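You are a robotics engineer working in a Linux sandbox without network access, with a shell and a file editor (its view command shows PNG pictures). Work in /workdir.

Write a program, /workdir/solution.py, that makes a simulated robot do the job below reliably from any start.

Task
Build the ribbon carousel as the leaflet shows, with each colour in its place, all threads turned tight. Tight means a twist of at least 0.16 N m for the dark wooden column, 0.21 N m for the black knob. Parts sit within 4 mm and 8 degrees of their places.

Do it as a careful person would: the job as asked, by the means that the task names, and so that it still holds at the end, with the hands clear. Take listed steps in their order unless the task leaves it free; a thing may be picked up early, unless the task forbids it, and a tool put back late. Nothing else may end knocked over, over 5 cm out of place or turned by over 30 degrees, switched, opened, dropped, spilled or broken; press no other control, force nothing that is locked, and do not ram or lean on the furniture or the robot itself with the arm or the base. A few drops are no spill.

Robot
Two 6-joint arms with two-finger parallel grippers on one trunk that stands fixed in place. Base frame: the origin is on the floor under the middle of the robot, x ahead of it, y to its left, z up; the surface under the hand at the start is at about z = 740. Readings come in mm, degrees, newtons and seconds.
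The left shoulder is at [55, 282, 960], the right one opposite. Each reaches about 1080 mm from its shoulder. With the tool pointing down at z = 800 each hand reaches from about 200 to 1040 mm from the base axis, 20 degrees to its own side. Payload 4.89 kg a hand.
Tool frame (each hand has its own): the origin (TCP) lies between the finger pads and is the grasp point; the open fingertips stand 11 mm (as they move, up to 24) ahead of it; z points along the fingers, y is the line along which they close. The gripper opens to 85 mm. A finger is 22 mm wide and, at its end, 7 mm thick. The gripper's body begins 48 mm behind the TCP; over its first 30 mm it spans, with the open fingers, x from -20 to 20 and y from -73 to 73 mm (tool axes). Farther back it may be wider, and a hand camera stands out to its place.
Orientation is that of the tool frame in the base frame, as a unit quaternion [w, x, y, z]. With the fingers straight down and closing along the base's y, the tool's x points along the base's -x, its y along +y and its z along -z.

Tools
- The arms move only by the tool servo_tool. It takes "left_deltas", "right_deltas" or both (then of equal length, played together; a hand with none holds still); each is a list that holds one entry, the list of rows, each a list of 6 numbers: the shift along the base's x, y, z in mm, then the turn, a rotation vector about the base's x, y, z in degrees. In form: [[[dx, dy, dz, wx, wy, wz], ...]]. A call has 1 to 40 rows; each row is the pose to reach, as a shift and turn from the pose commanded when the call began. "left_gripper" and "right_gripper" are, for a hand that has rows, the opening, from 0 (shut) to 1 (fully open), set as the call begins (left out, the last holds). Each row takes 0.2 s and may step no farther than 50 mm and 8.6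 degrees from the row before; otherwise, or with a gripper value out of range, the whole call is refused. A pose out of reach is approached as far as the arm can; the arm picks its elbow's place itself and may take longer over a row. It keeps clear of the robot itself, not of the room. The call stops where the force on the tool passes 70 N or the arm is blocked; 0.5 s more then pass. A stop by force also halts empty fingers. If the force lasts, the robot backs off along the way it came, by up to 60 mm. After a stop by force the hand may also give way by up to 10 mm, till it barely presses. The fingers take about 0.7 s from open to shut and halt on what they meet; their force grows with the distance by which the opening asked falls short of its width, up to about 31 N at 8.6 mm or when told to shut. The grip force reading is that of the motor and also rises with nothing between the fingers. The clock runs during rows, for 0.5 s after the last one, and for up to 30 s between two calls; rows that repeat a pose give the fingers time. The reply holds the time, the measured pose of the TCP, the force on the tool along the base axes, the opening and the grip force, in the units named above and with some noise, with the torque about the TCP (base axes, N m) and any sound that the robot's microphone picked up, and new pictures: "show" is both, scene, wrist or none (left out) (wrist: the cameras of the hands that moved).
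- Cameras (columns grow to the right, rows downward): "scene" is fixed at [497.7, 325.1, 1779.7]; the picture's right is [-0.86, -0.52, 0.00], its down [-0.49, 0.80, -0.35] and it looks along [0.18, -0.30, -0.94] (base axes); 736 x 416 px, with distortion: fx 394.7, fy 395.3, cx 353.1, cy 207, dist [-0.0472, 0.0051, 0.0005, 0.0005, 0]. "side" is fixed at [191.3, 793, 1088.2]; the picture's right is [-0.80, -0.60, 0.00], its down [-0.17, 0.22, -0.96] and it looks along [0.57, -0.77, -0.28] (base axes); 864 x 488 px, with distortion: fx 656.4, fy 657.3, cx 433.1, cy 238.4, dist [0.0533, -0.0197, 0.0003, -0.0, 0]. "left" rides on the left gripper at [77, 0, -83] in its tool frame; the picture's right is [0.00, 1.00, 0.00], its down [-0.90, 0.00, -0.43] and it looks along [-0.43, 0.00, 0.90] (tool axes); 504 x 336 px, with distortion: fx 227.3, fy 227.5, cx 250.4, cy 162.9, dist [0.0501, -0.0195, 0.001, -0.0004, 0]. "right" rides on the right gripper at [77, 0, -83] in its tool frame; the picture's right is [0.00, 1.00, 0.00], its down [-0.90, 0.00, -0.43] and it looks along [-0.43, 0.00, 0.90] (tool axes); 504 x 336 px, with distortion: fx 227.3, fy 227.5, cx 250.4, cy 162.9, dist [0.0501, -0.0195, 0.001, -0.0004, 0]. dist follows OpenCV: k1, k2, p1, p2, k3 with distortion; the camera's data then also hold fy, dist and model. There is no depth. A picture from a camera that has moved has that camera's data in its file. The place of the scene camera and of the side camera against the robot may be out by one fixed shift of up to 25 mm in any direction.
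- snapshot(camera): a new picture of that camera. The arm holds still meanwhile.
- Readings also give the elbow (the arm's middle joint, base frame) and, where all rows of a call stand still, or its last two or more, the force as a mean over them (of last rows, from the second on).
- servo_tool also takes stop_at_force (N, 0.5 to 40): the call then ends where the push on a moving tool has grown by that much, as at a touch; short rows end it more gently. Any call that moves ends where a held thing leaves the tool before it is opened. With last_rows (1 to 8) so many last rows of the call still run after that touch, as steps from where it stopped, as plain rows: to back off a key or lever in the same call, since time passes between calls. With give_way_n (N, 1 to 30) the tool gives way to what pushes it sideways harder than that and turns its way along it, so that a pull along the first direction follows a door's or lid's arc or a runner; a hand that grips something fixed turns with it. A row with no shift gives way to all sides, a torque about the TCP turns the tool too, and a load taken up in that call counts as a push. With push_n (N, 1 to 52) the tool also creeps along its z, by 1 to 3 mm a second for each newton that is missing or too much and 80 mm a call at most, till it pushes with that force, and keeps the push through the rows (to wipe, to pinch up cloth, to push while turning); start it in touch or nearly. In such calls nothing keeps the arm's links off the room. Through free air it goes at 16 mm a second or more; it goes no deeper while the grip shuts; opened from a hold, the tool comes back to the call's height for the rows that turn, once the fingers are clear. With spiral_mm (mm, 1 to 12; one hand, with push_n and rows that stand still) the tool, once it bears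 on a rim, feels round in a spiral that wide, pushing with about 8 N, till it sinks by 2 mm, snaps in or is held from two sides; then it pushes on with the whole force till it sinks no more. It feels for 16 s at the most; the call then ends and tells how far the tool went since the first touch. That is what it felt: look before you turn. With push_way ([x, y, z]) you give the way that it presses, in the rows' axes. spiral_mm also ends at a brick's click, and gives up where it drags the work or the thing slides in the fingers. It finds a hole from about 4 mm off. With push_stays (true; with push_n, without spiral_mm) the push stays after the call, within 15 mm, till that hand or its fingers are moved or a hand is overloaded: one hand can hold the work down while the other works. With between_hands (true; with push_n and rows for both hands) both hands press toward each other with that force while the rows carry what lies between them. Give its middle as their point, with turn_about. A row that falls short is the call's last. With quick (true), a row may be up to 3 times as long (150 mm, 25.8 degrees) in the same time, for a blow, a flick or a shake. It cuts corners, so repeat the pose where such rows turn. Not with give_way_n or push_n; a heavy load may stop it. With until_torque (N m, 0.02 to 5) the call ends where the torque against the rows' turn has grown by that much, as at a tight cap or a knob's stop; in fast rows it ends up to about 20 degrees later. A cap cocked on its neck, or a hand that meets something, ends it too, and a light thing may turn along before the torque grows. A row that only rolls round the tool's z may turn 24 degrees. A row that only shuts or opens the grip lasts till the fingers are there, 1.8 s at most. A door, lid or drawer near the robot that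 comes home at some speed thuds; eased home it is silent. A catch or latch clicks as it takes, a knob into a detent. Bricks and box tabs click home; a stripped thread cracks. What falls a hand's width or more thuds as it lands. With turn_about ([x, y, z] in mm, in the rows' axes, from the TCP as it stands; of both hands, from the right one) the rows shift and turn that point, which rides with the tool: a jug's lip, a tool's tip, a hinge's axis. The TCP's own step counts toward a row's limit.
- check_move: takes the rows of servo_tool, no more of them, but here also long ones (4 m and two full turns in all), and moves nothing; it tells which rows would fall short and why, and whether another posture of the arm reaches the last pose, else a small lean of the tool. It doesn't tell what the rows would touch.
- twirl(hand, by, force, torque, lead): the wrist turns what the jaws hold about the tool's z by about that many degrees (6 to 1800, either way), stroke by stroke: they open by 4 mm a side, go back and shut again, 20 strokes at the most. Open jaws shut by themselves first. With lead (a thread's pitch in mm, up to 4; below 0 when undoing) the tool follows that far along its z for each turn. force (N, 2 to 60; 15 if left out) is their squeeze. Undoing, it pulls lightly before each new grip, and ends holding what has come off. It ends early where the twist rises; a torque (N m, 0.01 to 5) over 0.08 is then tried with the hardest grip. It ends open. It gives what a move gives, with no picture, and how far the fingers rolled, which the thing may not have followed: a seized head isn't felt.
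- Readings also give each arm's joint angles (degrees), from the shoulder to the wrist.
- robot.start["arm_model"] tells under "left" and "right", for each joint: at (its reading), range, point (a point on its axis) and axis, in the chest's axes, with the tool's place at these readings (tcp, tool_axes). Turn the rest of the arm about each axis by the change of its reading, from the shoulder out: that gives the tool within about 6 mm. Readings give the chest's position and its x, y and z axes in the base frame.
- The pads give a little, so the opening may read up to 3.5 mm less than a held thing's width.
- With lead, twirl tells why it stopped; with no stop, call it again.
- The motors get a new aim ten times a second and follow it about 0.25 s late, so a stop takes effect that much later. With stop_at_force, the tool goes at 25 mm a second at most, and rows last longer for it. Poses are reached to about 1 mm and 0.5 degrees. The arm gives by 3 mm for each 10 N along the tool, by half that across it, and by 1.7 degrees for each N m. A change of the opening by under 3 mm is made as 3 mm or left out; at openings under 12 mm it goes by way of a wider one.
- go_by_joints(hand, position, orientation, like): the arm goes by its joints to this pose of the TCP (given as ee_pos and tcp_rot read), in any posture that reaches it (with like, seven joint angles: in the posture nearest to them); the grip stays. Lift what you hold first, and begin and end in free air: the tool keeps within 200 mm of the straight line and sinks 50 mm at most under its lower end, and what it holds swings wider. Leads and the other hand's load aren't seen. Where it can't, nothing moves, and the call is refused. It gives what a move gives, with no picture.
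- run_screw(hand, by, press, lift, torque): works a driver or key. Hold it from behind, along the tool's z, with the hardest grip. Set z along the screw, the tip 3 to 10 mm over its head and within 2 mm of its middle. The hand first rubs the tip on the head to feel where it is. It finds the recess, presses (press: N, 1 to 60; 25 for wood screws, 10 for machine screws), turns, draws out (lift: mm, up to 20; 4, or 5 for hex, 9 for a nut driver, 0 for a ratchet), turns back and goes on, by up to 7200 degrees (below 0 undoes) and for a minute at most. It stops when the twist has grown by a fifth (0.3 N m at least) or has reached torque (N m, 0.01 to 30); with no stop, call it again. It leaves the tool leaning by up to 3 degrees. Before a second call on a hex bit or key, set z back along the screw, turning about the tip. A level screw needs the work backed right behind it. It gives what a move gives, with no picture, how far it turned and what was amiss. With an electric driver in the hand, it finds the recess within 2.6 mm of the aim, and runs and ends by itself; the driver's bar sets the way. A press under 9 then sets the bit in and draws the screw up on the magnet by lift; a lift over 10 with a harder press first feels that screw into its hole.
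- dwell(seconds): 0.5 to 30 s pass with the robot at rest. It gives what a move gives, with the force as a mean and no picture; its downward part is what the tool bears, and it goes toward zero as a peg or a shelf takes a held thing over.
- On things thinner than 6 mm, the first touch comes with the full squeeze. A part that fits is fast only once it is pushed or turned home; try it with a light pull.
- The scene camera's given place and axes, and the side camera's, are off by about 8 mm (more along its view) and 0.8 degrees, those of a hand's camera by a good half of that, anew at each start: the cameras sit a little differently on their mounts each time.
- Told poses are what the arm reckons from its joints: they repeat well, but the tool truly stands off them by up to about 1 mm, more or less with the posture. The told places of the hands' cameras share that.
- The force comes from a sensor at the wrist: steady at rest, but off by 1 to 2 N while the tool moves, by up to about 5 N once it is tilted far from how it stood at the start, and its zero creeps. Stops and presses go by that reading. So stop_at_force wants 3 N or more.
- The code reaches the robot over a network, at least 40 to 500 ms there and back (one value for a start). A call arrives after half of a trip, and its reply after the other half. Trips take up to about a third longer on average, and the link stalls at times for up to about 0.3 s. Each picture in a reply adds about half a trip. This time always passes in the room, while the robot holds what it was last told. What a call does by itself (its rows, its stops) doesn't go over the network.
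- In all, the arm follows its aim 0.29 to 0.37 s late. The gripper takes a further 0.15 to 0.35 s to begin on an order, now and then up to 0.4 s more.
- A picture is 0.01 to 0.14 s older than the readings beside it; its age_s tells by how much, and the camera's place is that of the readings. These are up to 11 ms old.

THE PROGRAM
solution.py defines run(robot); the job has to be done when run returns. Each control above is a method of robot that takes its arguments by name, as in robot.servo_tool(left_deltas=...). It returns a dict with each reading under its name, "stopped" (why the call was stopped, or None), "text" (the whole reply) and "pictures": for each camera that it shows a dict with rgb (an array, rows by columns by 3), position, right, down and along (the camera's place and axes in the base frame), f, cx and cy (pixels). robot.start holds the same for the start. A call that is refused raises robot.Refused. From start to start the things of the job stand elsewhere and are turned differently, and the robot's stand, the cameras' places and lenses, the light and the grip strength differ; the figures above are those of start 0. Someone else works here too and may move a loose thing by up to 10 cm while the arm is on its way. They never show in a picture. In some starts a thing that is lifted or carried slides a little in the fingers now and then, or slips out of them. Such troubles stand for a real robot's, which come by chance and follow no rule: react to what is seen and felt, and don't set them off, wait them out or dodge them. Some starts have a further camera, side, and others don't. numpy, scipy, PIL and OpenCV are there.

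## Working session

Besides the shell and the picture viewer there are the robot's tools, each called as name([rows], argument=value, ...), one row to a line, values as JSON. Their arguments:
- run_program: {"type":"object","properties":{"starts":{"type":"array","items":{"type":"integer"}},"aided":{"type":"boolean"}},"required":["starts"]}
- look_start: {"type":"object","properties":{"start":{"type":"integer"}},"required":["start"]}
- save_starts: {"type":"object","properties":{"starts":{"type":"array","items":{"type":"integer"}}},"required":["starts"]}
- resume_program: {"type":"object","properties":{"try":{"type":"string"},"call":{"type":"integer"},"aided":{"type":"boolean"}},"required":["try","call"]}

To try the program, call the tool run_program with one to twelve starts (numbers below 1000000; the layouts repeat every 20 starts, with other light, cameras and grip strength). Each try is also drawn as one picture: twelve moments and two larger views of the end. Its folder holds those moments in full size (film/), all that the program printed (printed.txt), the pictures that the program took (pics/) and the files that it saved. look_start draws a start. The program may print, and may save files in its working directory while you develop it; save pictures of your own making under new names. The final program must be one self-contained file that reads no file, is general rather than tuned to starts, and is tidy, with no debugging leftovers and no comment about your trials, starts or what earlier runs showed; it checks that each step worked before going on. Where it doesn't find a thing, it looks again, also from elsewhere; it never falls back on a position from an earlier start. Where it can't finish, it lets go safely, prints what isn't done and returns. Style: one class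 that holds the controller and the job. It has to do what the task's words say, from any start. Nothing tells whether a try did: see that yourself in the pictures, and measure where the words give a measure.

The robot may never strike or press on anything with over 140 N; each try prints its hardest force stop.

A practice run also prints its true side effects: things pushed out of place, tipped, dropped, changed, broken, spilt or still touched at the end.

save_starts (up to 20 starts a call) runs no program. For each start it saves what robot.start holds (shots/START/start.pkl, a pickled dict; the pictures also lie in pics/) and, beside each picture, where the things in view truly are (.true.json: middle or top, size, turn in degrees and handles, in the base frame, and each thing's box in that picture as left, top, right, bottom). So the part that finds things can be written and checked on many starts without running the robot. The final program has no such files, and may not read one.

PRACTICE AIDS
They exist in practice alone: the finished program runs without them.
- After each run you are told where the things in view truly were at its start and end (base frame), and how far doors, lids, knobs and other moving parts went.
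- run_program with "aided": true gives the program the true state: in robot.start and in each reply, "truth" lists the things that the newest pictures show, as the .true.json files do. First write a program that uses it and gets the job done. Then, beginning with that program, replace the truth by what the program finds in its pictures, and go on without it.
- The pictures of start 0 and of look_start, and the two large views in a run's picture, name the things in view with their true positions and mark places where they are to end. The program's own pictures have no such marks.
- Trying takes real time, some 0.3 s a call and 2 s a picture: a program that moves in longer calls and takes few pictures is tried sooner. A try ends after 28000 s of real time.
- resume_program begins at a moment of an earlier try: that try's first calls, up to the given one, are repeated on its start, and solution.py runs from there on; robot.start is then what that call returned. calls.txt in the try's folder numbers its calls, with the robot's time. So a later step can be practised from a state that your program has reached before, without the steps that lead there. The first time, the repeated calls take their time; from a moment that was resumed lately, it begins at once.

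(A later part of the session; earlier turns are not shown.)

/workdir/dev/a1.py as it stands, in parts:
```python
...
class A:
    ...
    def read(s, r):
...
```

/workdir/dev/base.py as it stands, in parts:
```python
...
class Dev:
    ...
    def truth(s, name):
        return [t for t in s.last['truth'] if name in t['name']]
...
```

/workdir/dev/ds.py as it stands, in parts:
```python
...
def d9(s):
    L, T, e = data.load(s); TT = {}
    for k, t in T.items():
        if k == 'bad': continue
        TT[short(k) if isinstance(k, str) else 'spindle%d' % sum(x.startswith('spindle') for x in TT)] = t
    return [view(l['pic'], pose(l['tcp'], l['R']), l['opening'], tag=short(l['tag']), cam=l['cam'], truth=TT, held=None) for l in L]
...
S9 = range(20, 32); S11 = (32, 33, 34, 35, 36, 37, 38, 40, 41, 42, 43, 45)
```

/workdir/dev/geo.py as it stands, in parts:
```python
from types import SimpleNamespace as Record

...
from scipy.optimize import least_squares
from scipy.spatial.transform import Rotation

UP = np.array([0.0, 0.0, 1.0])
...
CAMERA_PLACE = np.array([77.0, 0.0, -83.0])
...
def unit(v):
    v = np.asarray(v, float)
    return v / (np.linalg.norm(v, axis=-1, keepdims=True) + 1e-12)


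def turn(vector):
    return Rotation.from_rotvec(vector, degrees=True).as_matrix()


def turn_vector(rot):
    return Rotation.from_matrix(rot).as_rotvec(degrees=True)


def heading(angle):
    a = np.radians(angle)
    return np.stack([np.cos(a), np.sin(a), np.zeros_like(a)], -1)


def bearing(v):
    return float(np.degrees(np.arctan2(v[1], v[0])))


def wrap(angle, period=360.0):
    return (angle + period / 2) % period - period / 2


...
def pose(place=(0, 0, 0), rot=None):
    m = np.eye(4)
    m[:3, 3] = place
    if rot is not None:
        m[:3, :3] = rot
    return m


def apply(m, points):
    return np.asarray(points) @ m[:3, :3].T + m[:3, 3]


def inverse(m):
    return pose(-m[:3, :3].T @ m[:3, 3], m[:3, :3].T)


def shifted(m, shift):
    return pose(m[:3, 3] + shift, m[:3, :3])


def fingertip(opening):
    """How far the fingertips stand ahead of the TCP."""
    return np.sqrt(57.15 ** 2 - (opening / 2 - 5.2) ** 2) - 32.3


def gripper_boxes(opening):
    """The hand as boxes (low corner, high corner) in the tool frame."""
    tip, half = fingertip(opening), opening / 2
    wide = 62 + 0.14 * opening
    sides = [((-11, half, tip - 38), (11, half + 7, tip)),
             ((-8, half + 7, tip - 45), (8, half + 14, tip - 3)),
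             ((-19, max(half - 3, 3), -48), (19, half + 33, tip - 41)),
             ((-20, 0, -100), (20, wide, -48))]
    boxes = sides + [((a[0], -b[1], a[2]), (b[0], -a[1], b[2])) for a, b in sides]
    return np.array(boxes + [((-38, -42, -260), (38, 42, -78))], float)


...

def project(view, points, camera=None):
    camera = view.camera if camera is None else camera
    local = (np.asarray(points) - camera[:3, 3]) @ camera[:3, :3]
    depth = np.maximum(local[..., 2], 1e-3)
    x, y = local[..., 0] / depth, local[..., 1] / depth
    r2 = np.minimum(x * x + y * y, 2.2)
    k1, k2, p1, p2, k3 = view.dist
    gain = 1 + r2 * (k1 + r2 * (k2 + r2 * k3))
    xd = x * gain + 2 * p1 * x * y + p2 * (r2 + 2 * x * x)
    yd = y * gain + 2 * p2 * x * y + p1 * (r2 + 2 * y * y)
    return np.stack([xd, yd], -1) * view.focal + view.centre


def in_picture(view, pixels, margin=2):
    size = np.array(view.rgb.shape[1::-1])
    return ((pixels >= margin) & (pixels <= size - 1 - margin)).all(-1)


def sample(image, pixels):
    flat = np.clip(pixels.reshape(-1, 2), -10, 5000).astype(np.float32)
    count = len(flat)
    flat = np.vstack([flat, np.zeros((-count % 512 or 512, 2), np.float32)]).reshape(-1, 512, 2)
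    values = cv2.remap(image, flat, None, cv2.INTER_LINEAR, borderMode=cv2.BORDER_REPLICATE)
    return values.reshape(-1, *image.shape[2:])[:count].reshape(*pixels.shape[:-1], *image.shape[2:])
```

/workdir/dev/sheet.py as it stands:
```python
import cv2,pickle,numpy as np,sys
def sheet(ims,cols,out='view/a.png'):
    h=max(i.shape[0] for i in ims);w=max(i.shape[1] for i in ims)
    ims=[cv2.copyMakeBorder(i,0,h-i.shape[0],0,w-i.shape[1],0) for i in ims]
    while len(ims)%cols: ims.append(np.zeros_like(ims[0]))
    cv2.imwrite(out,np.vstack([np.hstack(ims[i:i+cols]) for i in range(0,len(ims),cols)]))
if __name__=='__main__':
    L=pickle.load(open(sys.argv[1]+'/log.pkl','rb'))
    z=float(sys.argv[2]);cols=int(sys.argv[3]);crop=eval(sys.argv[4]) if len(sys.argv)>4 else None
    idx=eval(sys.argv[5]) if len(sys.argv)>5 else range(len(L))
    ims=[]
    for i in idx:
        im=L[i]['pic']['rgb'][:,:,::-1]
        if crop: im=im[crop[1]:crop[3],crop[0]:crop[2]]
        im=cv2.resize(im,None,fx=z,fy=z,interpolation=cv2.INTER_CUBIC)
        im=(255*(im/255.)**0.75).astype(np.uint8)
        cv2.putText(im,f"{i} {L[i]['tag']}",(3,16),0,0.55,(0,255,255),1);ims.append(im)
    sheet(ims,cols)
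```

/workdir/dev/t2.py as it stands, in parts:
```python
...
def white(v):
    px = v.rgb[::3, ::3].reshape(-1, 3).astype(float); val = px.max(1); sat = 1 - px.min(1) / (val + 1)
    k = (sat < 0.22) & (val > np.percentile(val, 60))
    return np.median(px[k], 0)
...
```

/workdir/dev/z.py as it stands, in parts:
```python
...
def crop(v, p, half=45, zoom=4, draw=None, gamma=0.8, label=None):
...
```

View /workdir/view/a.png

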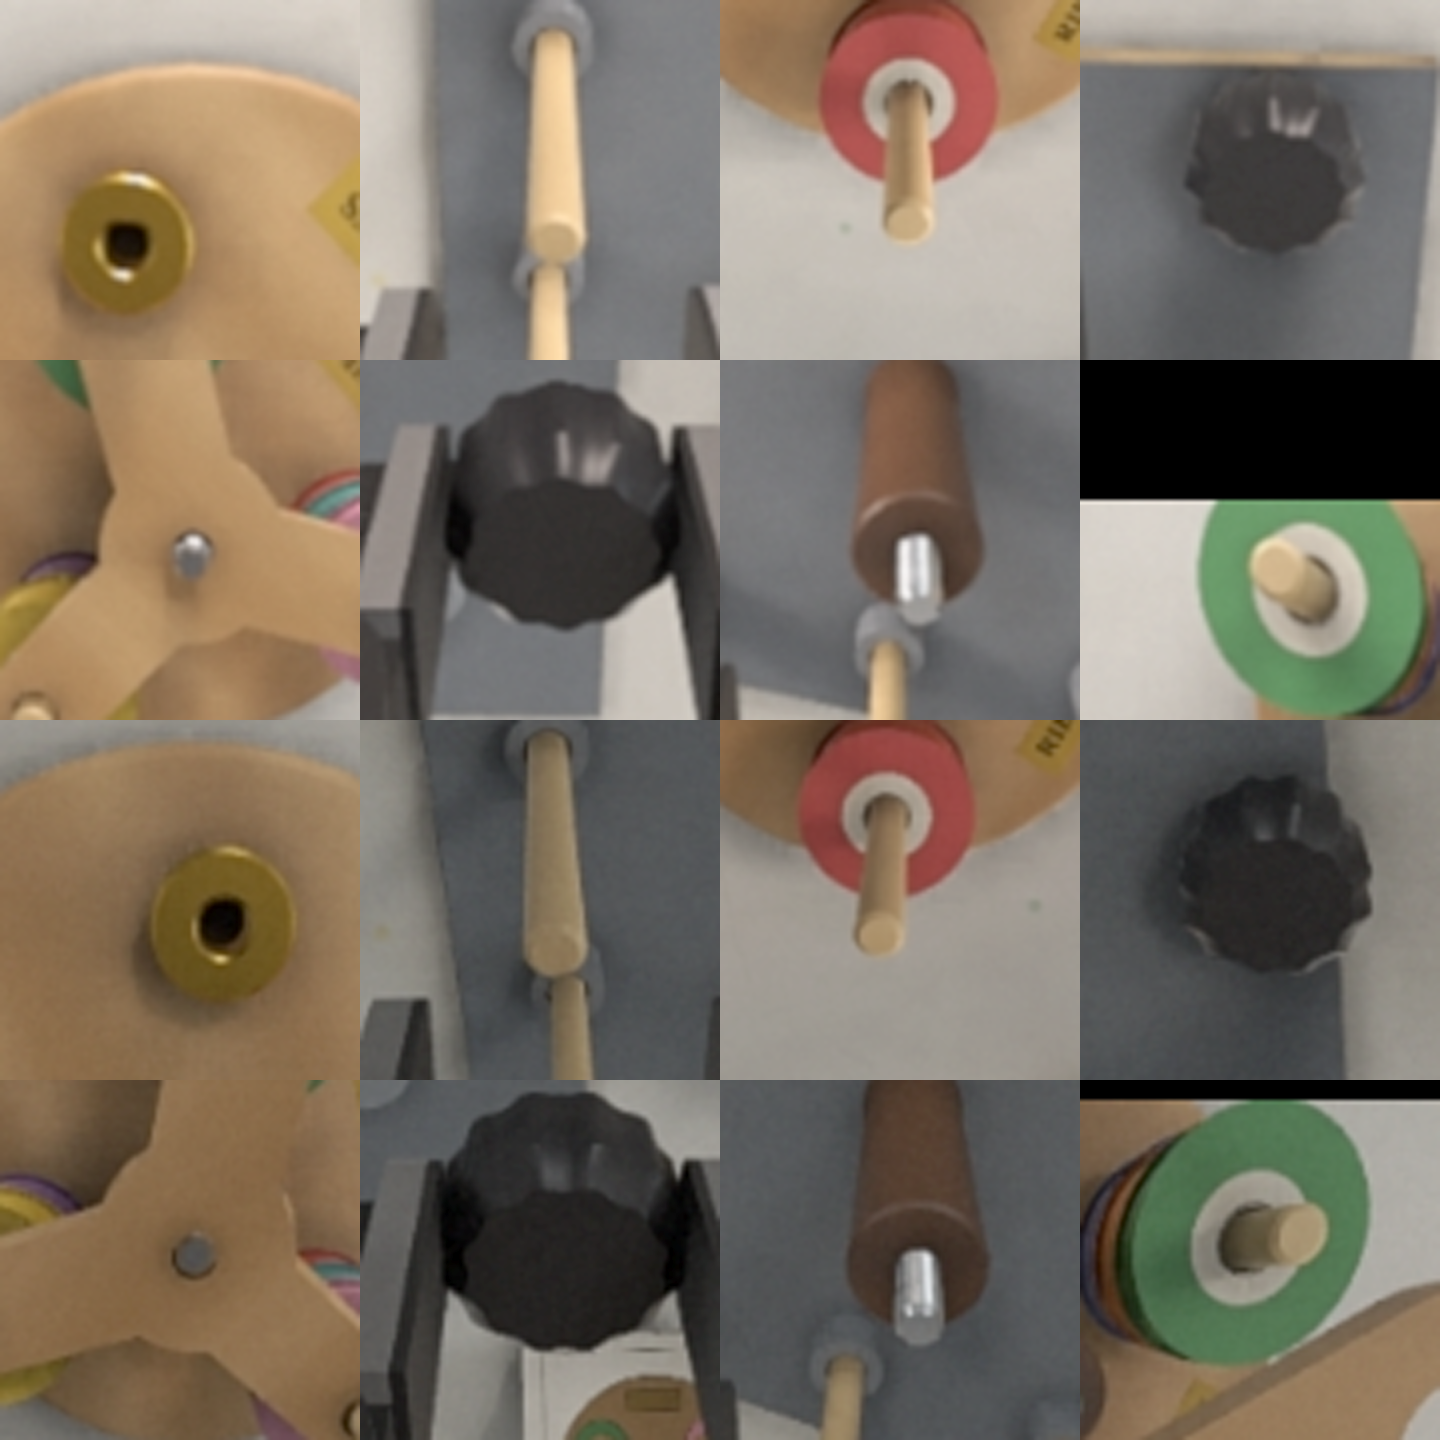

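```bash
cd /workdir/dev && cp geo.py geo_old.py && python - <<'EOF'
t=open('geo.py').read()
a=t.index('def gripper_boxes'); b=t.index('def project')
t=t[:a]+t[b:]
t=t.replace("from scipy.spatial.transform","from scipy.spatial import ConvexHull\nfrom scipy.spatial.transform")
t=t.replace("from types import SimpleNamespace as Record","from functools import lru_cache\nfrom itertools import product\nfrom types import SimpleNamespace as Record")
open('p1_geo.py','w').write(t)
EOF
cat > p2_shapes.py <<'EOF'


# Models of the things: convex lumps, flat rings on their faces, and colour probes for searching.

TABLE = 740.0
SOCKET_RADIUS = 54.0
SPOOL_HEIGHTS = dict(blue=30, red=30, purple=42, orange=28, teal=28, yellow=38, green=20, pink=20)

# Hue, its tolerance, and the ranges of saturation and of brightness against the table's white.
PAINTS = dict(
    red=(359, 11, 0.36, 2, 0.15, 2), pink=(334, 12, 0.17, 0.56, 0.25, 2),
    orange=(24, 4.5, 0.56, 2, 0.2, 2), yellow=(47, 7, 0.46, 2, 0.25, 2),
    green=(130, 28, 0.21, 2, 0.12, 2), teal=(184, 15, 0.32, 2, 0.15, 2),
    blue=(220, 13, 0.38, 2, 0.15, 2), purple=(266, 22, 0.23, 2, 0.15, 2),
    wood=(30.5, 5.5, 0.33, 0.66, 0.3, 2), pale=(35.5, 7, 0.22, 0.54, 0.4, 2),
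    brass=(42, 6.5, 0.55, 2, 0.25, 2), walnut=(19, 9, 0.26, 0.66, 0.12, 0.66),
    black=(0, 400, -1, 0.24, -1, 0.36), white=(0, 400, -1, 0.2, 0.55, 2),
    steel=(0, 400, -1, 0.22, 0.2, 2))


def circle(radius, z, count=12, centre=(0, 0, 0)):
    return radius * heading(np.arange(count) * 360 / count) + UP * z + centre


def lump(points, paint=None):
    planes = np.unique(ConvexHull(points).equations.round(4), axis=0)
    return Record(points=np.asarray(points, float), planes=planes, paint=paint)


def turned(profile, paint, centre=(0, 0, 0)):
    count = 72 if max(r for r, _ in profile) > 40 else 28
    return lump(np.vstack([circle(r, z, count, centre) for r, z in profile]), paint)


def box(low, high):
    return lump(list(product(*zip(low, high))))


def ring(radius, z, paint, hollow=False, centre=(0, 0, 0), facing=1):
    return Record(radius=radius, centre=UP * z + centre, paint=paint, hollow=hollow, facing=facing)


def rod_probes(radius, heights, paint):
    """Probes for a round thing whose x axis is turned to the camera."""
    inside = [(0, 0, z) for z in heights]
    inside += [(0, y * radius * 0.55, z) for z in heights for y in (-1, 1) if radius > 8]
    beside = [(0, y * (radius + 6), z) for z in heights for y in (-1, 1)]
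    return [(paint, 1, np.array(inside, float)), (paint, -1, np.array(beside, float))]


def spool_shape(colour):
    h = SPOOL_HEIGHTS[colour]
    lumps = [turned([(24, 0), (24, 2)], colour), turned([(22.5, 2), (22.5, h - 2)], colour),
             turned([(24, h - 2), (24, h)], colour)]
    rings = [ring(r, z, colour, hollow, facing=1 if z else -1)
             for z in (0, h) for r, hollow in ((24, False), (12, True))]
    around = circle(31, h, 8)[2:7]
    probes = [(colour, 1, circle(18, h, 8)), ('white', 0.6, circle(9, h, 6)), (colour, -1, around)]
    return Record(lumps=lumps, rings=rings, probes=probes, radius=24, height=h,
                  lying=rod_probes(24, (0.25 * h, 0.75 * h), colour))


def spindle_shape():
    lumps = [turned([(4, 0), (5, 1), (5, 121), (4, 122)], 'pale')]
    probes = rod_probes(5, (75, 25, 50, 100, 118), 'pale') + [('pale', -0.3, np.array([[-6., 0, 130]]))]
    return Record(lumps=lumps, rings=[], probes=probes, radius=5, height=122,
                  lying=rod_probes(5, (61, 4, 32, 90, 118), 'pale'))


def column_shape():
    lumps = [turned([(13, 0), (14, 1), (14, 104), (13, 105)], 'walnut'),
             turned([(4, 105), (4, 124), (3.2, 125)], 'steel')]
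    probes = rod_probes(14, (50, 10, 30, 70, 92), 'walnut')
    return Record(lumps=lumps, rings=[], probes=probes, radius=14, height=125,
                  lying=probes + [('walnut', -0.5, np.array([[0, 0, -12.], [0, 0, 117]]))])


def knob_shape():
    lumps = [turned([(12, 0), (12, 7)], 'black'),
             turned([(13.5, 7), (15.7, 12), (15.7, 20), (13.5, 25)], 'black')]
    probes = [('black', 1, np.vstack([circle(12, 16, 8), circle(5, 25, 3)])), ('black', -1, circle(24, 18, 10))]
    beyond = np.array([[0, 0, -14.], [0, 0, 39]])
    return Record(lumps=lumps, rings=[], probes=probes, radius=16, height=25,
                  lying=rod_probes(16, (16, 10, 21), 'black') + [('black', -0.5, beyond)])


def cover_shape():
    ends = SOCKET_RADIUS * heading(np.array([0, 120, 240]))
    lumps = [turned([(21, 0), (21, 9)], 'wood')]
    lumps += [lump(np.vstack([circle(13, z, 24, c) for z in (0, 9) for c in (0, end)]), 'wood') for end in ends]
    rings = [ring(5.75, 9, 'wood', True, end) for end in ends] + [ring(4.5, 9, 'wood', True)]
    on = np.vstack([circle(r, 9, 3) for r in (13, 28, 42, 63)])
    off = np.vstack([-circle(r, -9, 3) for r in (36, 54)] + [circle(80, 9, 3)])
    return Record(lumps=lumps, rings=rings, probes=[('wood', 1, on), ('wood', -1, off)], radius=67, height=9,
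                  headings=range(0, 120, 8))


def foot_shape():
    sockets = SOCKET_RADIUS * heading(np.array([0, 120, 240]))
    lumps = [turned([(86, 0), (86, 18.5), (84.5, 20)], 'wood')]
    lumps += [turned([(14, 20), (14, 35), (13, 36)], 'brass', c) for c in sockets]
    plate = np.array([(x, y, 20.0) for x in (-57, -67) for y in (-18, -6, 6, 18)])
    bare = np.vstack([plate @ turn((0, 0, a)).T for a in (120, 240)])
    probes = [('wood', 1, circle(79, 20, 12)), ('wood', -1, circle(102, 10, 12)),
              ('brass', 0.5, np.vstack([circle(10, 36, 4, c) for c in sockets])),
              ('brass', 0.5, plate), ('brass', -0.5, bare)]
    return Record(lumps=lumps, rings=[], probes=probes, radius=86, height=36, headings=range(0, 360, 10))


@lru_cache(None)
def gripper(opening):
    """The hand as lumps in the tool frame: fingers, links, body, wrist and, last, the camera."""
    tip, half = fingertip(opening), opening / 2
    sides = [((-11, half, tip - 38), (11, half + 7, tip)),
             ((-8, half + 7, tip - 45), (8, half + 14, tip - 3)),
             ((-19, max(half - 3, 3), -48), (19, half + 33, tip - 41)),
             ((-20, 0, -100), (20, 62 + 0.14 * opening, -48))]
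    sides += [((a[0], -b[1], a[2]), (b[0], -a[1], b[2])) for a, b in sides]
    return [box(*corners) for corners in sides + [((-38, -42, -260), (38, 42, -78)), ((30, -22, -125), (97, 22, -70))]]
EOF
cat > p3_vision.py <<'EOF'


# Vision: a colour search for where a thing lies, then a fit of its edges.

def table_white(rgb):
    pixels = rgb[::3, ::3].reshape(-1, 3).astype(float)
    bright = pixels.max(1)
    plain = (pixels.min(1) > 0.78 * bright) & (bright >= np.percentile(bright, 60))
    return np.median(pixels[plain] if plain.any() else pixels, 0)


def develop(view, white):
    """Prepares a picture: hue, saturation and brightness, and channels that favour colour edges."""
    rgb = cv2.GaussianBlur((view.rgb / white).astype(np.float32), (0, 0), 0.7)
    view.hsv = cv2.split(cv2.cvtColor(rgb, cv2.COLOR_RGB2HSV))
    view.tones = rgb @ np.float32([[0.3, 1.2, 0.6], [0.3, -1.2, 0.6], [0.3, 0, -1.2]])
    view.maps = {}
    view.free = np.ones(rgb.shape[:2], np.float32)
    for part in gripper(round(view.opening))[:-2]:
        corners = project(view, apply(view.tool, np.maximum(part.points, (-99, -99, -60))))
        cv2.fillConvexPoly(view.free, cv2.convexHull(corners.astype(np.int32)), 0)
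    view.free = cv2.erode(view.free, np.ones((9, 9)), borderValue=0)


def paint_map(view, paint):
    if paint not in view.maps:
        hue, span, sat_low, sat_high, low, high = PAINTS[paint]
        h, s, v = view.hsv
        margins = ((span - np.abs(wrap(h - hue))) / (0.4 * span), np.minimum(s - sat_low, sat_high - s) / 0.08,
                   np.minimum(v - low, high - v) / 0.1)
        view.maps[paint] = np.clip(np.min(margins, 0) + 0.5, 0, 1).astype(np.float32)
    return view.maps[paint]


def probe_scores(probes, places, axes, views, round_thing):
    """How well each of many poses agrees with the colours in the views, up to about 1."""
    total, count = np.zeros(len(places)), np.zeros(len(places))
    for view in views:
        rot = axes
        if round_thing:
            side = unit(np.cross(axes[:, :, 2], view.camera[:3, 3] - places))
            rot = np.stack([np.cross(side, axes[:, :, 2]), side, axes[:, :, 2]], -1)
        score, seen = np.zeros(len(places)), []
        for paint, weight, points in probes:
            pixels = project(view, places[:, None] + points @ rot.transpose(0, 2, 1))
            free = sample(view.free, pixels)
            score += weight * (sample(paint_map(view, paint), pixels) * free).sum(1) / (free.sum(1) + 0.2)
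            seen.append(free.mean(1))
        share = np.clip(np.mean(seen, 0) * 2.5 - 1.25, 0, 1)
        total += share * score
        count += share
    return total / (count + 0.2) / sum(w for _, w, _ in probes if w > 0)


def search(shape, views, area, level, lying=False, most=4):
    """The likeliest distinct poses of a shape that rests at about this level, with their scores."""
    round_thing = hasattr(shape, 'lying')
    probes = shape.lying if lying else shape.probes
    step = float(np.clip(shape.radius / 6, 2.5, 7))
    cells = np.stack(np.meshgrid(np.arange(*area[0], step), np.arange(*area[1], step), [level]), -1).reshape(-1, 3)
    if lying:
        turns = [turn((0, 0, a)) @ turn((0, 90, 0)) for a in range(0, 360, 6 if shape.height > 60 else 15)]
        cells, middle = cells + UP * shape.radius, shape.height / 2
    else:
        turns, middle = [turn((0, 0, a)) for a in getattr(shape, 'headings', [0])], 0
    first = [(probes[0][0], 1, probes[0][2] * (1, 1, 0) if lying else probes[0][2])]
    rough = probe_scores(first if round_thing else probes[:2], cells, np.tile(turns[0], (len(cells), 1, 1)), views, False)
    if not round_thing and shape.radius < 80:
        rough = probe_scores([(probes[0][0], 1, circle(13, 9, 6))], cells, np.tile(turns[0], (len(cells), 1, 1)), views, False)
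    cells = cells[np.argsort(-rough)[:min(int((rough > 0.2).sum()), 90000 // len(turns))]]
    axes = np.tile(turns, (len(cells), 1, 1))
    centres = np.repeat(cells, len(turns), 0)
    places = centres - middle * axes[:, :, 2]
    scores = probe_scores(probes, places, axes, views, round_thing) if len(cells) else np.zeros(0)
    found = []
    while len(found) < most and len(scores) and scores.max() > 0.2:
        best = scores.argmax()
        found.append((float(scores[best]), pose(places[best], axes[best])))
        scores[np.linalg.norm(centres - centres[best], axis=1) < max(shape.radius, 30)] = 0
    return found


def crossing(part, points, eye):
    """Where the lines from the points (at 0) to the eye (at 1) enter and leave a lump."""
    depth = points @ part.planes[:, :3].T + part.planes[:, 3]
    slope = part.planes[:, :3] @ eye + part.planes[:, 3] - depth
    at = -depth / np.where(np.abs(slope) < 1e-9, 1e-9, slope)
    return np.where(slope < 0, at, -9).max(1), np.where(slope >= 0, at, 9).min(1)


def hidden(points, eye, lumps):
    result = np.zeros(len(points), bool)
    for part in lumps:
        enter, leave = crossing(part, points, eye)
        result |= (leave > np.maximum(enter, 0.006) + 0.002) & (enter < 1)
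    return result


def outline(view, shape, at, others):
    """The edges of a shape that a view should show: points, outward ways in the picture, paints."""
    eye = apply(inverse(at), view.camera[:3, 3])
    curves = []
    for part in shape.lumps:
        order = cv2.convexHull(project(view, apply(at, part.points)).astype(np.float32), returnPoints=False)
        curves.append((part.points[order[:, 0]], part.paint, 1, part))
    for r in shape.rings:
        if unit(eye - r.centre)[2] * r.facing > 0.25:
            curves.append((circle(r.radius, 0, 48, r.centre), r.paint, -1 if r.hollow else 1, None))
    edges = []
    for corners, paint, outward, part in curves:
        corners = np.vstack([corners, corners[:1]])
        pixels = project(view, apply(at, corners))
        steps = np.diff(pixels, axis=0)
        run = np.r_[0, np.cumsum(np.linalg.norm(steps, axis=1))]
        marks = np.linspace(0, run[-1], int(np.clip(run[-1] / 2.5, 10, 140)), endpoint=False) + 0.01
        points = np.stack([np.interp(marks, run, corners[:, k]) for k in range(3)], 1)
        sense = np.sign(np.sum(pixels[:-1, 0] * steps[:, 1] - pixels[:-1, 1] * steps[:, 0])) * outward
        ways = unit(steps[np.clip(np.searchsorted(run, marks) - 1, 0, len(steps) - 1)])[:, ::-1] * (sense, -sense)
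        keep = in_picture(view, project(view, apply(at, points)), 5)
        for other in shape.lumps:
            if other is not part and keep.any():
                enter, leave = crossing(other, points, eye)
                merges = part is not None and other.paint == paint
                keep &= ~(leave > (enter if merges else np.maximum(enter, 0.006)) + 0.0005)
        edges.append((points[keep], ways[keep], np.full(keep.sum(), paint)))
    points, ways, paints = (np.concatenate(column) for column in zip(*edges))
    keep = np.ones(len(points), bool)
    for lumps, where in [(gripper(round(view.opening))[:-2], view.tool)] + others:
        keep &= ~hidden(apply(inverse(where) @ at, points), apply(inverse(where), view.camera[:3, 3]), lumps)
    return points[keep], ways[keep], paints[keep]


def find_edges(view, pixels, ways, paints, reach):
    """For each expected edge, how far along its way the true one lies, and how clear it is."""
    steps = np.arange(-reach - 3, reach + 3.1, 0.5)
    lines = pixels[:, None] + ways[:, None] * steps[None, :, None]
    tones = sample(view.tones, lines)
    member = np.zeros(lines.shape[:2])
    for paint in set(paints):
        member[paints == paint] = sample(paint_map(view, paint), lines[paints == paint])
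    rise = np.linalg.norm(tones[:, 2:] - tones[:, :-2], axis=2)
    slope = rise[:, 5:-5]
    peak = (slope >= rise[:, 4:-6]) & (slope > rise[:, 6:-4])
    inside = np.max([member[:, k:k - 12] for k in range(4)], 0)
    outside = np.mean([member[:, k:member.shape[1] + k - 12] for k in range(9, 13)], 0)
    clarity = peak * slope / (slope + 0.04) * (0.25 + 0.75 * inside) * (1 - 0.6 * outside)
    best = np.argmax(clarity * np.exp(-0.7 * (steps[6:-6] / reach) ** 2), 1)
    rows = np.arange(len(pixels))
    before, here, after = (rise[rows, best + k] for k in (4, 5, 6))
    fine = np.clip(0.25 * (after - before) / np.maximum(2 * here - before - after, 1e-6), -0.3, 0.3)
    return steps[6:-6][best] + fine, clarity[rows, best]


def nudge(values):
    return pose(values[:3], turn(values[3:]))


def fit(shape, start, views, slack, frame=None, others=(), reaches=(7, 4, 2.5, 2), calibrate=False):
    """Moves a shape till its edges lie on those in the views.

    slack gives how far it may be expected to shift (mm) and turn (degrees) along the axes of frame.
    With calibrate, the camera's seat on the hand is corrected as well.
    """
    frame = shifted(start, start[:3, 2] * shape.height / 2) if frame is None else frame
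    spread = np.r_[slack, (4, 4, 4, 0.7, 0.7, 0.7) if calibrate else np.zeros(6)]
    loose = spread > 0
    cameras = [view.camera for view in views]

    def state(scaled):
        values = np.zeros(12)
        values[loose] = scaled * spread[loose]
        return frame @ nudge(values[:6]) @ inverse(frame) @ start, nudge(values[6:])

    def misses(scaled):
        at, seat = state(scaled)
        return [((project(view, apply(at, points), camera @ seat) - goals) * ways).sum(1)
                for view, camera, (points, ways, goals, _) in zip(views, cameras, marks)]

    def errors(scaled):
        return np.r_[np.concatenate(misses(scaled)) * weights, scaled]

    scaled = np.zeros(loose.sum())
    for reach in reaches:
        at, seat = state(scaled)
        marks = []
        for view, camera in zip(views, cameras):
            view.camera = camera @ seat
            points, ways, paints = outline(view, shape, at, list(others))
            pixels = project(view, apply(at, points))
            offsets, clarity = find_edges(view, pixels, ways, paints, reach)
            marks.append((points, ways, pixels + ways * offsets[:, None], clarity))
        clarity = np.concatenate([mark[3] for mark in marks])
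        for tolerance in (reach, reach / 2, reach / 4):
            weights = np.sqrt(clarity) / (1 + (np.concatenate(misses(scaled)) / tolerance) ** 2) / max(1, reach / 2.5)
            now = errors(scaled)
            slopes = np.stack([(errors(scaled + 1e-3 * e) - now) / 1e-3 for e in np.eye(len(scaled))], 1)
            scaled = scaled - np.linalg.lstsq(slopes, now, rcond=None)[0]
    at, seat = state(scaled)
    for view, camera in zip(views, cameras):
        view.camera = camera @ seat
    agree = [np.minimum(mark[3] / 0.35, 1) * (np.abs(miss) < 1.2) for mark, miss in zip(marks, misses(scaled))]
    return Record(pose=at, seat=seat, support=sum(a.sum() for a in agree) / (len(clarity) + 5),
                  supports=[a.sum() / (len(a) + 5) for a in agree], count=len(clarity),
                  marks=marks, misses=misses(scaled))
EOF
cat > eng.py <<'EOF'
import sys; sys.path.insert(0, '/workdir/dev')
exec(''.join(open(f'/workdir/dev/{n}.py').read() for n in ('p1_geo', 'p2_shapes', 'p3_vision')))
import pickle, os, time
from ds import d9, d11, S9, S11
from z import crop
from sheet import sheet
SH = dict(foot=foot_shape(), cover=cover_shape(), knob=knob_shape(), column=column_shape(), spindle=spindle_shape(), **{c: spool_shape(c) for c in SPOOL_HEIGHTS})
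def shape_of(n): return SH['spindle' if n.startswith('spindle') else n]
def prep(V):
    w = {c: np.mean([table_white(v.rgb) for v in V if v.cam == c and v.tag == 'survey'], 0) for c in ('left', 'right')}
    for v in V: develop(v, w[v.cam])
    return V
def true_pose(v, n):
    t = v.truth[n]; c = np.array(t['centre'], float); sh = shape_of(n)
    if n == 'cover': return pose([*(c - 13.5 * heading(t['yaw'] + 90))[:2], t['foot_top_z'][0]], turn((0, 0, t['yaw'] + 90)))
    if n == 'foot': return pose([c[0], c[1], 740], turn((0, 0, t['yaw'] + 90)))
    return pose([c[0], c[1], t['foot_top_z'][0] if t['tilt'] < 2 else c[2] - sh.height / 2])
def shown(v, res, i, half=60, zoom=3, label=None, centre=None):
    pts, ways, goals, cl = res.marks[i]; uv = project(v, apply(res.pose, pts))
    good = (np.abs(res.misses[i]) < 1.2) & (cl > 0.2)
    c = uv.mean(0).round().astype(int) if len(uv) else np.array([250, 160])
    return crop(v, c, half, zoom, [(uv[good], (0, 255, 0)), (uv[~good], (0, 0, 255))], label=label)
EOF
cat > t3.py <<'EOF'
from eng import *
ims = []
for s in S9:
    V = prep(d9(s)); out = []
    for cam in ('right', 'left'):
        C = [v for v in V if v.cam == cam and v.tag == 'calib']; t0 = time.time()
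        tp = true_pose(C[0], 'foot')
        r = fit(SH['foot'], tp, C, (10, 10, 0, 0, 0, 5), reaches=(12, 7, 4, 2.5, 2), calibrate=True)
        m = np.concatenate(r.misses); pa = np.concatenate([np.hypot(k[0][:, 0], k[0][:, 1]) > 80 for k in r.marks])
        print(s, cam, (r.pose[:2, 3] - tp[:2, 3]).round(1), round(wrap(bearing(r.pose[:3, 0]) - bearing(tp[:3, 0])), 1), 'seat', r.seat[:3, 3].round(1), turn_vector(r.seat[:3, :3]).round(2), 'sup', round(r.support, 2), 'rim', np.median(m[pa]).round(2), np.median(np.abs(m[pa])).round(2), 'sock', np.median(m[~pa]).round(2), np.median(np.abs(m[~pa])).round(2), 'e', (C[0].told - (C[0].tool @ pose(CAMERA_PLACE))[:3, 3]).round(1), round(time.time() - t0, 1))
        if s in (21, 28) and cam == 'right': ims += [shown(C[i], r, i, 110, 2) for i in (0, 2, 4)]
sheet(ims, 3, '/workdir/view/a.png')
EOF
python t3.py
```

```text
20 right [-0.2  0.2] 0.3 seat [-4.2  2.1  1.8] [ 0.18  0.03 -0.39] sup 0.88 rim 0.02 0.15 sock 0.29 0.37 e [ 1.5  0.5 -0.1] 0.2
20 left [1.4 0.1] -0.1 seat [ 5.9  2.2 -9.4] [0.42 0.14 0.15] sup 0.86 rim 0.0 0.17 sock 0.4 0.46 e [ 1.5  0.5 -0.1] 0.2
21 right [0.7 0.1] 0.6 seat [-1.5  0.4 -0. ] [0.16 0.23 0.02] sup 0.89 rim 0.03 0.13 sock 0.23 0.33 e [ 0.2  0.9 -0.2] 0.3
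21 left [0.8 0.6] 0.3 seat [-0.4  0.4 -3.1] [0.2  0.41 0.09] sup 0.88 rim 0.02 0.21 sock 0.21 0.38 e [ 0.2  0.9 -0.2] 0.3
22 right [ 0.  -0.5] 0.0 seat [-1.3 -1.9 -7.4] [-0.14  0.2  -0.16] sup 0.91 rim 0.05 0.21 sock 0.3 0.37 e [ 1.   0.6 -0.1] 0.2
22 left [ 0.6 -0.6] 0.1 seat [ 1.1  2.3 -2.5] [ 0.12  0.45 -0.28] sup 0.89 rim 0.02 0.19 sock 0.17 0.3 e [ 1.   0.6 -0.1] 0.2
23 right [0.5 1.1] -0.7 seat [ 0.4 -1.4 -6.4] [0.21 0.04 0.3 ] sup 0.91 rim 0.02 0.19 sock 0.31 0.41 e [-0.7 -1.  -0.2] 0.2
23 left [0.3 0.1] -0.6 seat [2.1 0.4 1.9] [-0.52 -0.14  0.02] sup 0.88 rim 0.03 0.14 sock 0.2 0.37 e [-0.7 -1.  -0.2] 0.2
24 right [ 0.2 -0.6] -0.9 seat [2.8 0.8 3.1] [-0.15  0.43  0.3 ] sup 0.88 rim 0.04 0.22 sock 0.34 0.4 e [ 0.   1.3 -0.1] 0.2
24 left [-0.6  0.6] -0.5 seat [ 1.  -3.  -3.3] [-0.53 -0.25 -0.25] sup 0.86 rim 0.03 0.16 sock 0.46 0.51 e [ 0.   1.3 -0.1] 0.3
25 right [-0.9  0.4] -0.6 seat [-1.5  3.2  1.8] [ 0.28 -0.44 -0.22] sup 0.87 rim 0.02 0.13 sock 0.26 0.35 e [ 0.7 -1.3 -0.1] 0.3
25 left [-0.8 -0.4] -0.7 seat [ 1.6 -2.1 -5.4] [-0.57 -0.24  0.06] sup 0.88 rim 0.04 0.18 sock 0.19 0.33 e [ 0.7 -1.3 -0.1] 0.3
26 right [ 0.2 -0.1] 0.4 seat [ 0.2  0.6 -6.1] [-0.08  0.06  0.26] sup 0.89 rim 0.03 0.18 sock 0.3 0.37 e [-1.2 -0.5 -0.2] 0.3
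26 left [-0.1 -0.3] 0.5 seat [-1.6  1.6 -1.6] [-0.01 -0.26  0.13] sup 0.87 rim 0.04 0.19 sock 0.21 0.32 e [-1.2 -0.5 -0.2] 0.2
27 right [-0.5 -0.3] -0.1 seat [ 5.4 -1.3 -2.9] [-0.36  0.02  0.22] sup 0.88 rim 0.03 0.16 sock 0.3 0.35 e [-0.6 -0.9 -0.1] 0.3
27 left [-0.6 -0.8] -0.3 seat [ 0.2 -0.9 10.8] [-0.18 -0.37 -0.21] sup 0.86 rim 0.02 0.16 sock 0.41 0.45 e [-0.6 -0.9 -0.1] 0.3
28 right [ 0.2 -0.3] -0.3 seat [2.5 0.3 3.3] [ 0.09  0.07 -0.42] sup 0.85 rim 0.04 0.15 sock 0.29 0.34 e [-1.   0.4  0.1] 0.3
28 left [-0.4 -0.1] -0.3 seat [ 2.2 -2.8 -4.8] [-0.12 -0.12  0.26] sup 0.88 rim 0.02 0.18 sock 0.42 0.47 e [-1.   0.4  0.1] 0.2
29 right [0.6 0.6] 0.6 seat [-2.2 -2.1 -4.4] [0.09 0.17 0.2 ] sup 0.91 rim 0.02 0.16 sock 0.28 0.39 e [ 1.2  0.4 -0.2] 0.3
29 left [ 0.7 -0. ] 0.3 seat [ 3.7  4.2 -1.6] [-0.35  0.21  0.32] sup 0.89 rim 0.01 0.14 sock 0.33 0.41 e [ 1.2  0.4 -0.2] 0.3
30 right [-0.3 -0.5] 0.5 seat [ 2.2 -2.9 -1.7] [-0.37  0.02 -0.01] sup 0.88 rim 0.06 0.23 sock 0.36 0.44 e [ 0.6  0.9 -0. ] 0.3
30 left [0.5 0.8] 0.4 seat [ 0.3 -3.4  4.6] [ 0.21 -0.09  0.3 ] sup 0.88 rim 0.02 0.14 sock 0.24 0.33 e [ 0.6  0.9 -0. ] 0.3
31 right [-0.2  0.3] -0.9 seat [-2.1  1.8 -7.1] [-0.11 -0.08  0.41] sup 0.9 rim 0.03 0.16 sock 0.25 0.35 e [ 1.1  0.4 -0.2] 0.2
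31 left [0.  0.6] -0.4 seat [-1.2 -1.7 -3.5] [-0.59 -0.1  -0.05] sup 0.88 rim 0.02 0.16 sock 0.33 0.41 e [ 1.1  0.4 -0.2] 0.2
```

View /workdir/view/a.png

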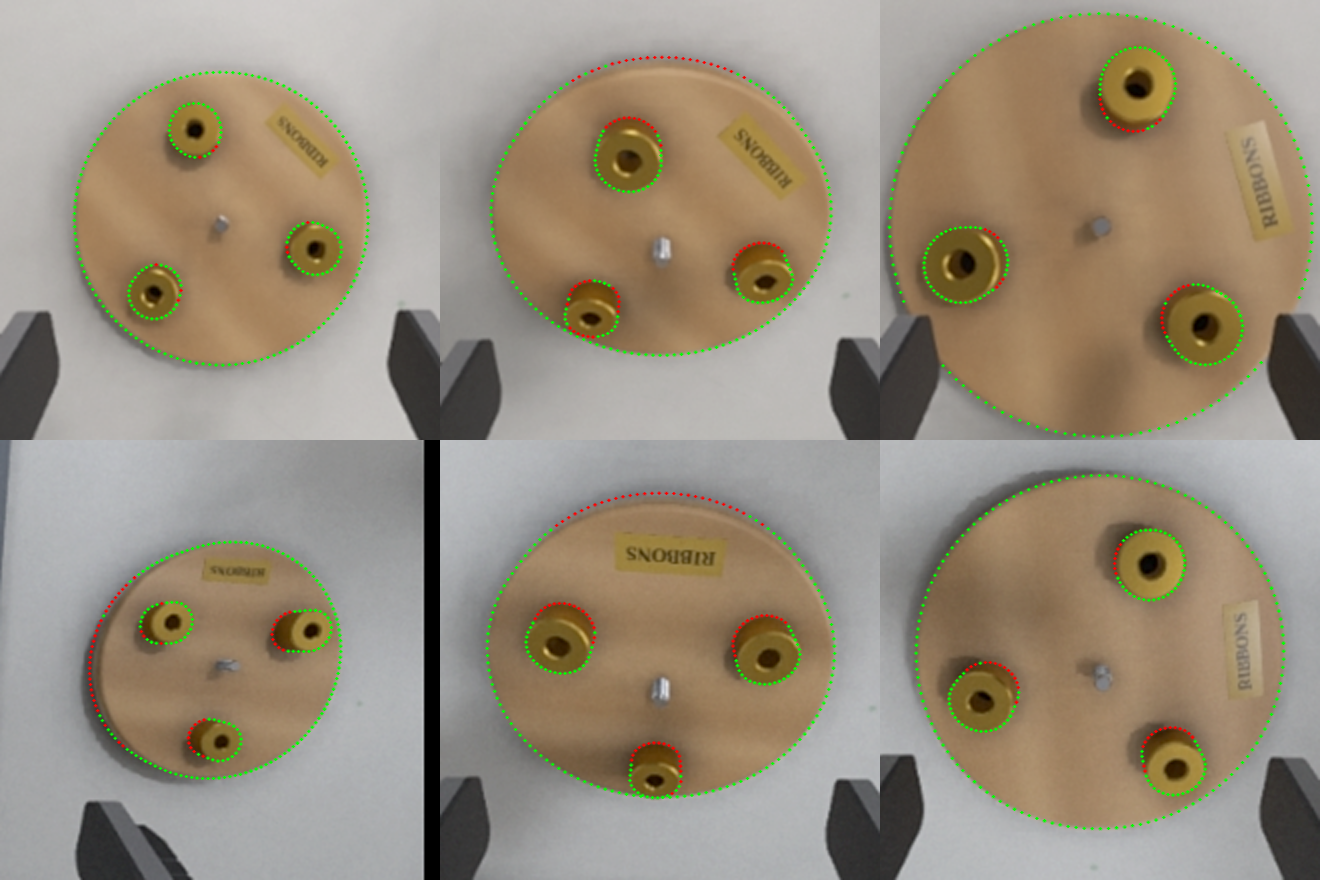

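```bash
cd /workdir/dev && cat > dims.py <<'EOF'
"""Joint regression of model rings (dr, dz) over many fits, with each fit's own parameters marginalised."""
from eng import *
from collections import defaultdict
def regress(cases, group, calibrate=False, fixed=()):
    """cases: (result, views, slack, frame); group(points)->(labels, radial unit vectors)"""
    blocks = []; names = {}
    for r, views, slack, frame in cases:
        J = []; m = []; w = []; G = []
        spread = np.r_[slack, (4, 4, 4, .7, .7, .7) if calibrate else np.zeros(6)]
        for v, (pts, ways, goals, cl), miss in zip(views, r.marks, r.misses):
            if not len(pts): continue
            def f(p, d=np.zeros(12)): return (project(v, apply(frame @ nudge(d[:6]) @ inverse(frame) @ r.pose, p), v.camera @ nudge(d[6:])) * ways).sum(1)
            b = f(pts); lab, rad = group(pts)
            J.append(np.stack([(f(pts, e * 1e-3) - b) / 1e-3 * s for e, s in zip(np.eye(12), spread)], 1))
            dr = (f(pts + rad * .01) - b) / .01; dz = (f(pts + UP * .01) - b) / .01
            m.append(miss); w.append(np.sqrt(cl) / (1 + (miss / 1.5) ** 2)); G += list(zip(lab, dr, dz))
        for l, _, _ in G: names.setdefault(l, len(names))
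        blocks.append((np.vstack(J), np.concatenate(m), np.concatenate(w), G))
    n = 2 * len(names); A = np.eye(n) * 0.3; bb = np.zeros(n); cnt = defaultdict(list)
    for J, m, w, G in blocks:
        D = np.zeros((len(m), n))
        for i, (l, a, b) in enumerate(G): D[i, 2 * names[l]] = a; D[i, 2 * names[l] + 1] = b; cnt[l].append(m[i])
        J = J * w[:, None]; D = D * w[:, None]; y = -m * w
        K = np.linalg.inv(J.T @ J + np.eye(12))
        A += D.T @ D - D.T @ J @ K @ J.T @ D; bb += D.T @ y - D.T @ J @ K @ (J.T @ y)
    for l, k in fixed:
        if l in names: A[2 * names[l] + k, 2 * names[l] + k] += 1e6
    x = np.linalg.solve(A, bb); sd = np.sqrt(np.diag(np.linalg.inv(A)))
    for l in sorted(names, key=str):
        i = 2 * names[l]; print('  ', l, len(cnt[l]), 'dr %.2f (%.2f) dz %.2f (%.2f)' % (x[i], sd[i], x[i + 1], sd[i + 1]), 'med %.2f mad %.2f' % (np.median(cnt[l]), np.median(np.abs(cnt[l]))))
def by_ring(levels, centres=((0, 0, 0),)):
    C = np.array(centres, float)
    def group(p):
        k = np.argmin(np.linalg.norm((p[:, None] - C)[..., :2], axis=2), 1); d = (p - C[k]) * [1, 1, 0]; r = np.linalg.norm(d, axis=1)
        L = np.array(levels, float); e = np.hypot(r[:, None] - L[:, 0], p[:, 2:] - L[:, 1])
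        return [str(levels[i]) if x < 0.6 else 'side' for i, x in zip(e.argmin(1), e.min(1))], unit(d)
    return group
EOF
cat > t4.py <<'EOF'
from dims import *
DISC = [(83, 2), (86, 5), (86, 17.5), (85.2, 19.3), (83.5, 20)]; SOCK = [(13.7, 23), (13.7, 35), (12.8, 36)]
sh = foot_shape(); socks = 54 * heading(np.array([0, 120, 240]))
sh.lumps = [turned(DISC, 'wood')] + [turned(SOCK, 'brass', c) for c in socks]
def group(p):
    a, ra = by_ring(DISC)(p); b, rb = by_ring(SOCK, socks)(p); out = np.hypot(p[:, 0], p[:, 1]) > 78
    return [('D' + x) if o else ('S' + y) for x, y, o in zip(a, b, out)], np.where(out[:, None], ra, rb)
def group2(p):
    out = np.hypot(p[:, 0], p[:, 1]) > 78; k = np.argmin(np.linalg.norm((p[:, None] - socks)[..., :2], axis=2), 1)
    return ['rim' if o else 'socketpos' for o in out], np.where(out[:, None], unit(p * [1, 1, 0]), unit(socks[k]))
cases = []; Z = []
for s in S9:
    V = prep(d9(s))
    for cam in ('right', 'left'):
        C = [v for v in V if v.cam == cam and v.tag == 'calib']
        r = fit(sh, true_pose(C[0], 'foot'), C, (10, 10, 0, 0, 0, 5), reaches=(12, 7, 4, 2.5, 2), calibrate=True)
        cases.append((r, C, (10, 10, 0, 0, 0, 5), r.pose)); Z.append([*r.seat[:3, 3], r.support])
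print(np.mean(Z, 0).round(2), np.std(Z, 0).round(2))
regress(cases, group, True); regress(cases, group2, True, fixed=[('rim', 0), ('rim', 1)])
EOF
python t4.py
```

```text
[ 0.67 -0.54 -1.1   0.91] [2.34 2.08 4.49 0.01]
   D(85.2, 19.3) 6320 dr 0.24 (0.08) dz -0.39 (0.13) med -0.00 mad 0.15
   D(86, 17.5) 8853 dr -0.15 (0.04) dz 0.42 (0.10) med 0.00 mad 0.15
   D(86, 5) 1211 dr -0.43 (0.08) dz 0.44 (0.45) med 0.57 mad 0.57
   Dside 100 dr -0.14 (0.11) dz 0.50 (0.90) med 0.05 mad 0.17
   S(12.8, 36) 166 dr 0.79 (1.11) dz -0.35 (1.09) med -0.26 mad 0.36
   S(13.7, 23) 5409 dr -0.45 (0.04) dz -2.99 (0.24) med -0.27 mad 0.92
   S(13.7, 35) 7100 dr 0.01 (0.03) dz 0.09 (0.10) med -0.04 mad 0.27
   Sside 1180 dr -0.06 (0.04) dz 0.02 (1.83) med 0.09 mad 0.38
   rim 16484 dr -0.00 (0.00) dz 0.00 (0.00) med 0.02 mad 0.16
   socketpos 13855 dr 0.05 (0.02) dz -0.03 (0.06) med -0.06 mad 0.42
```

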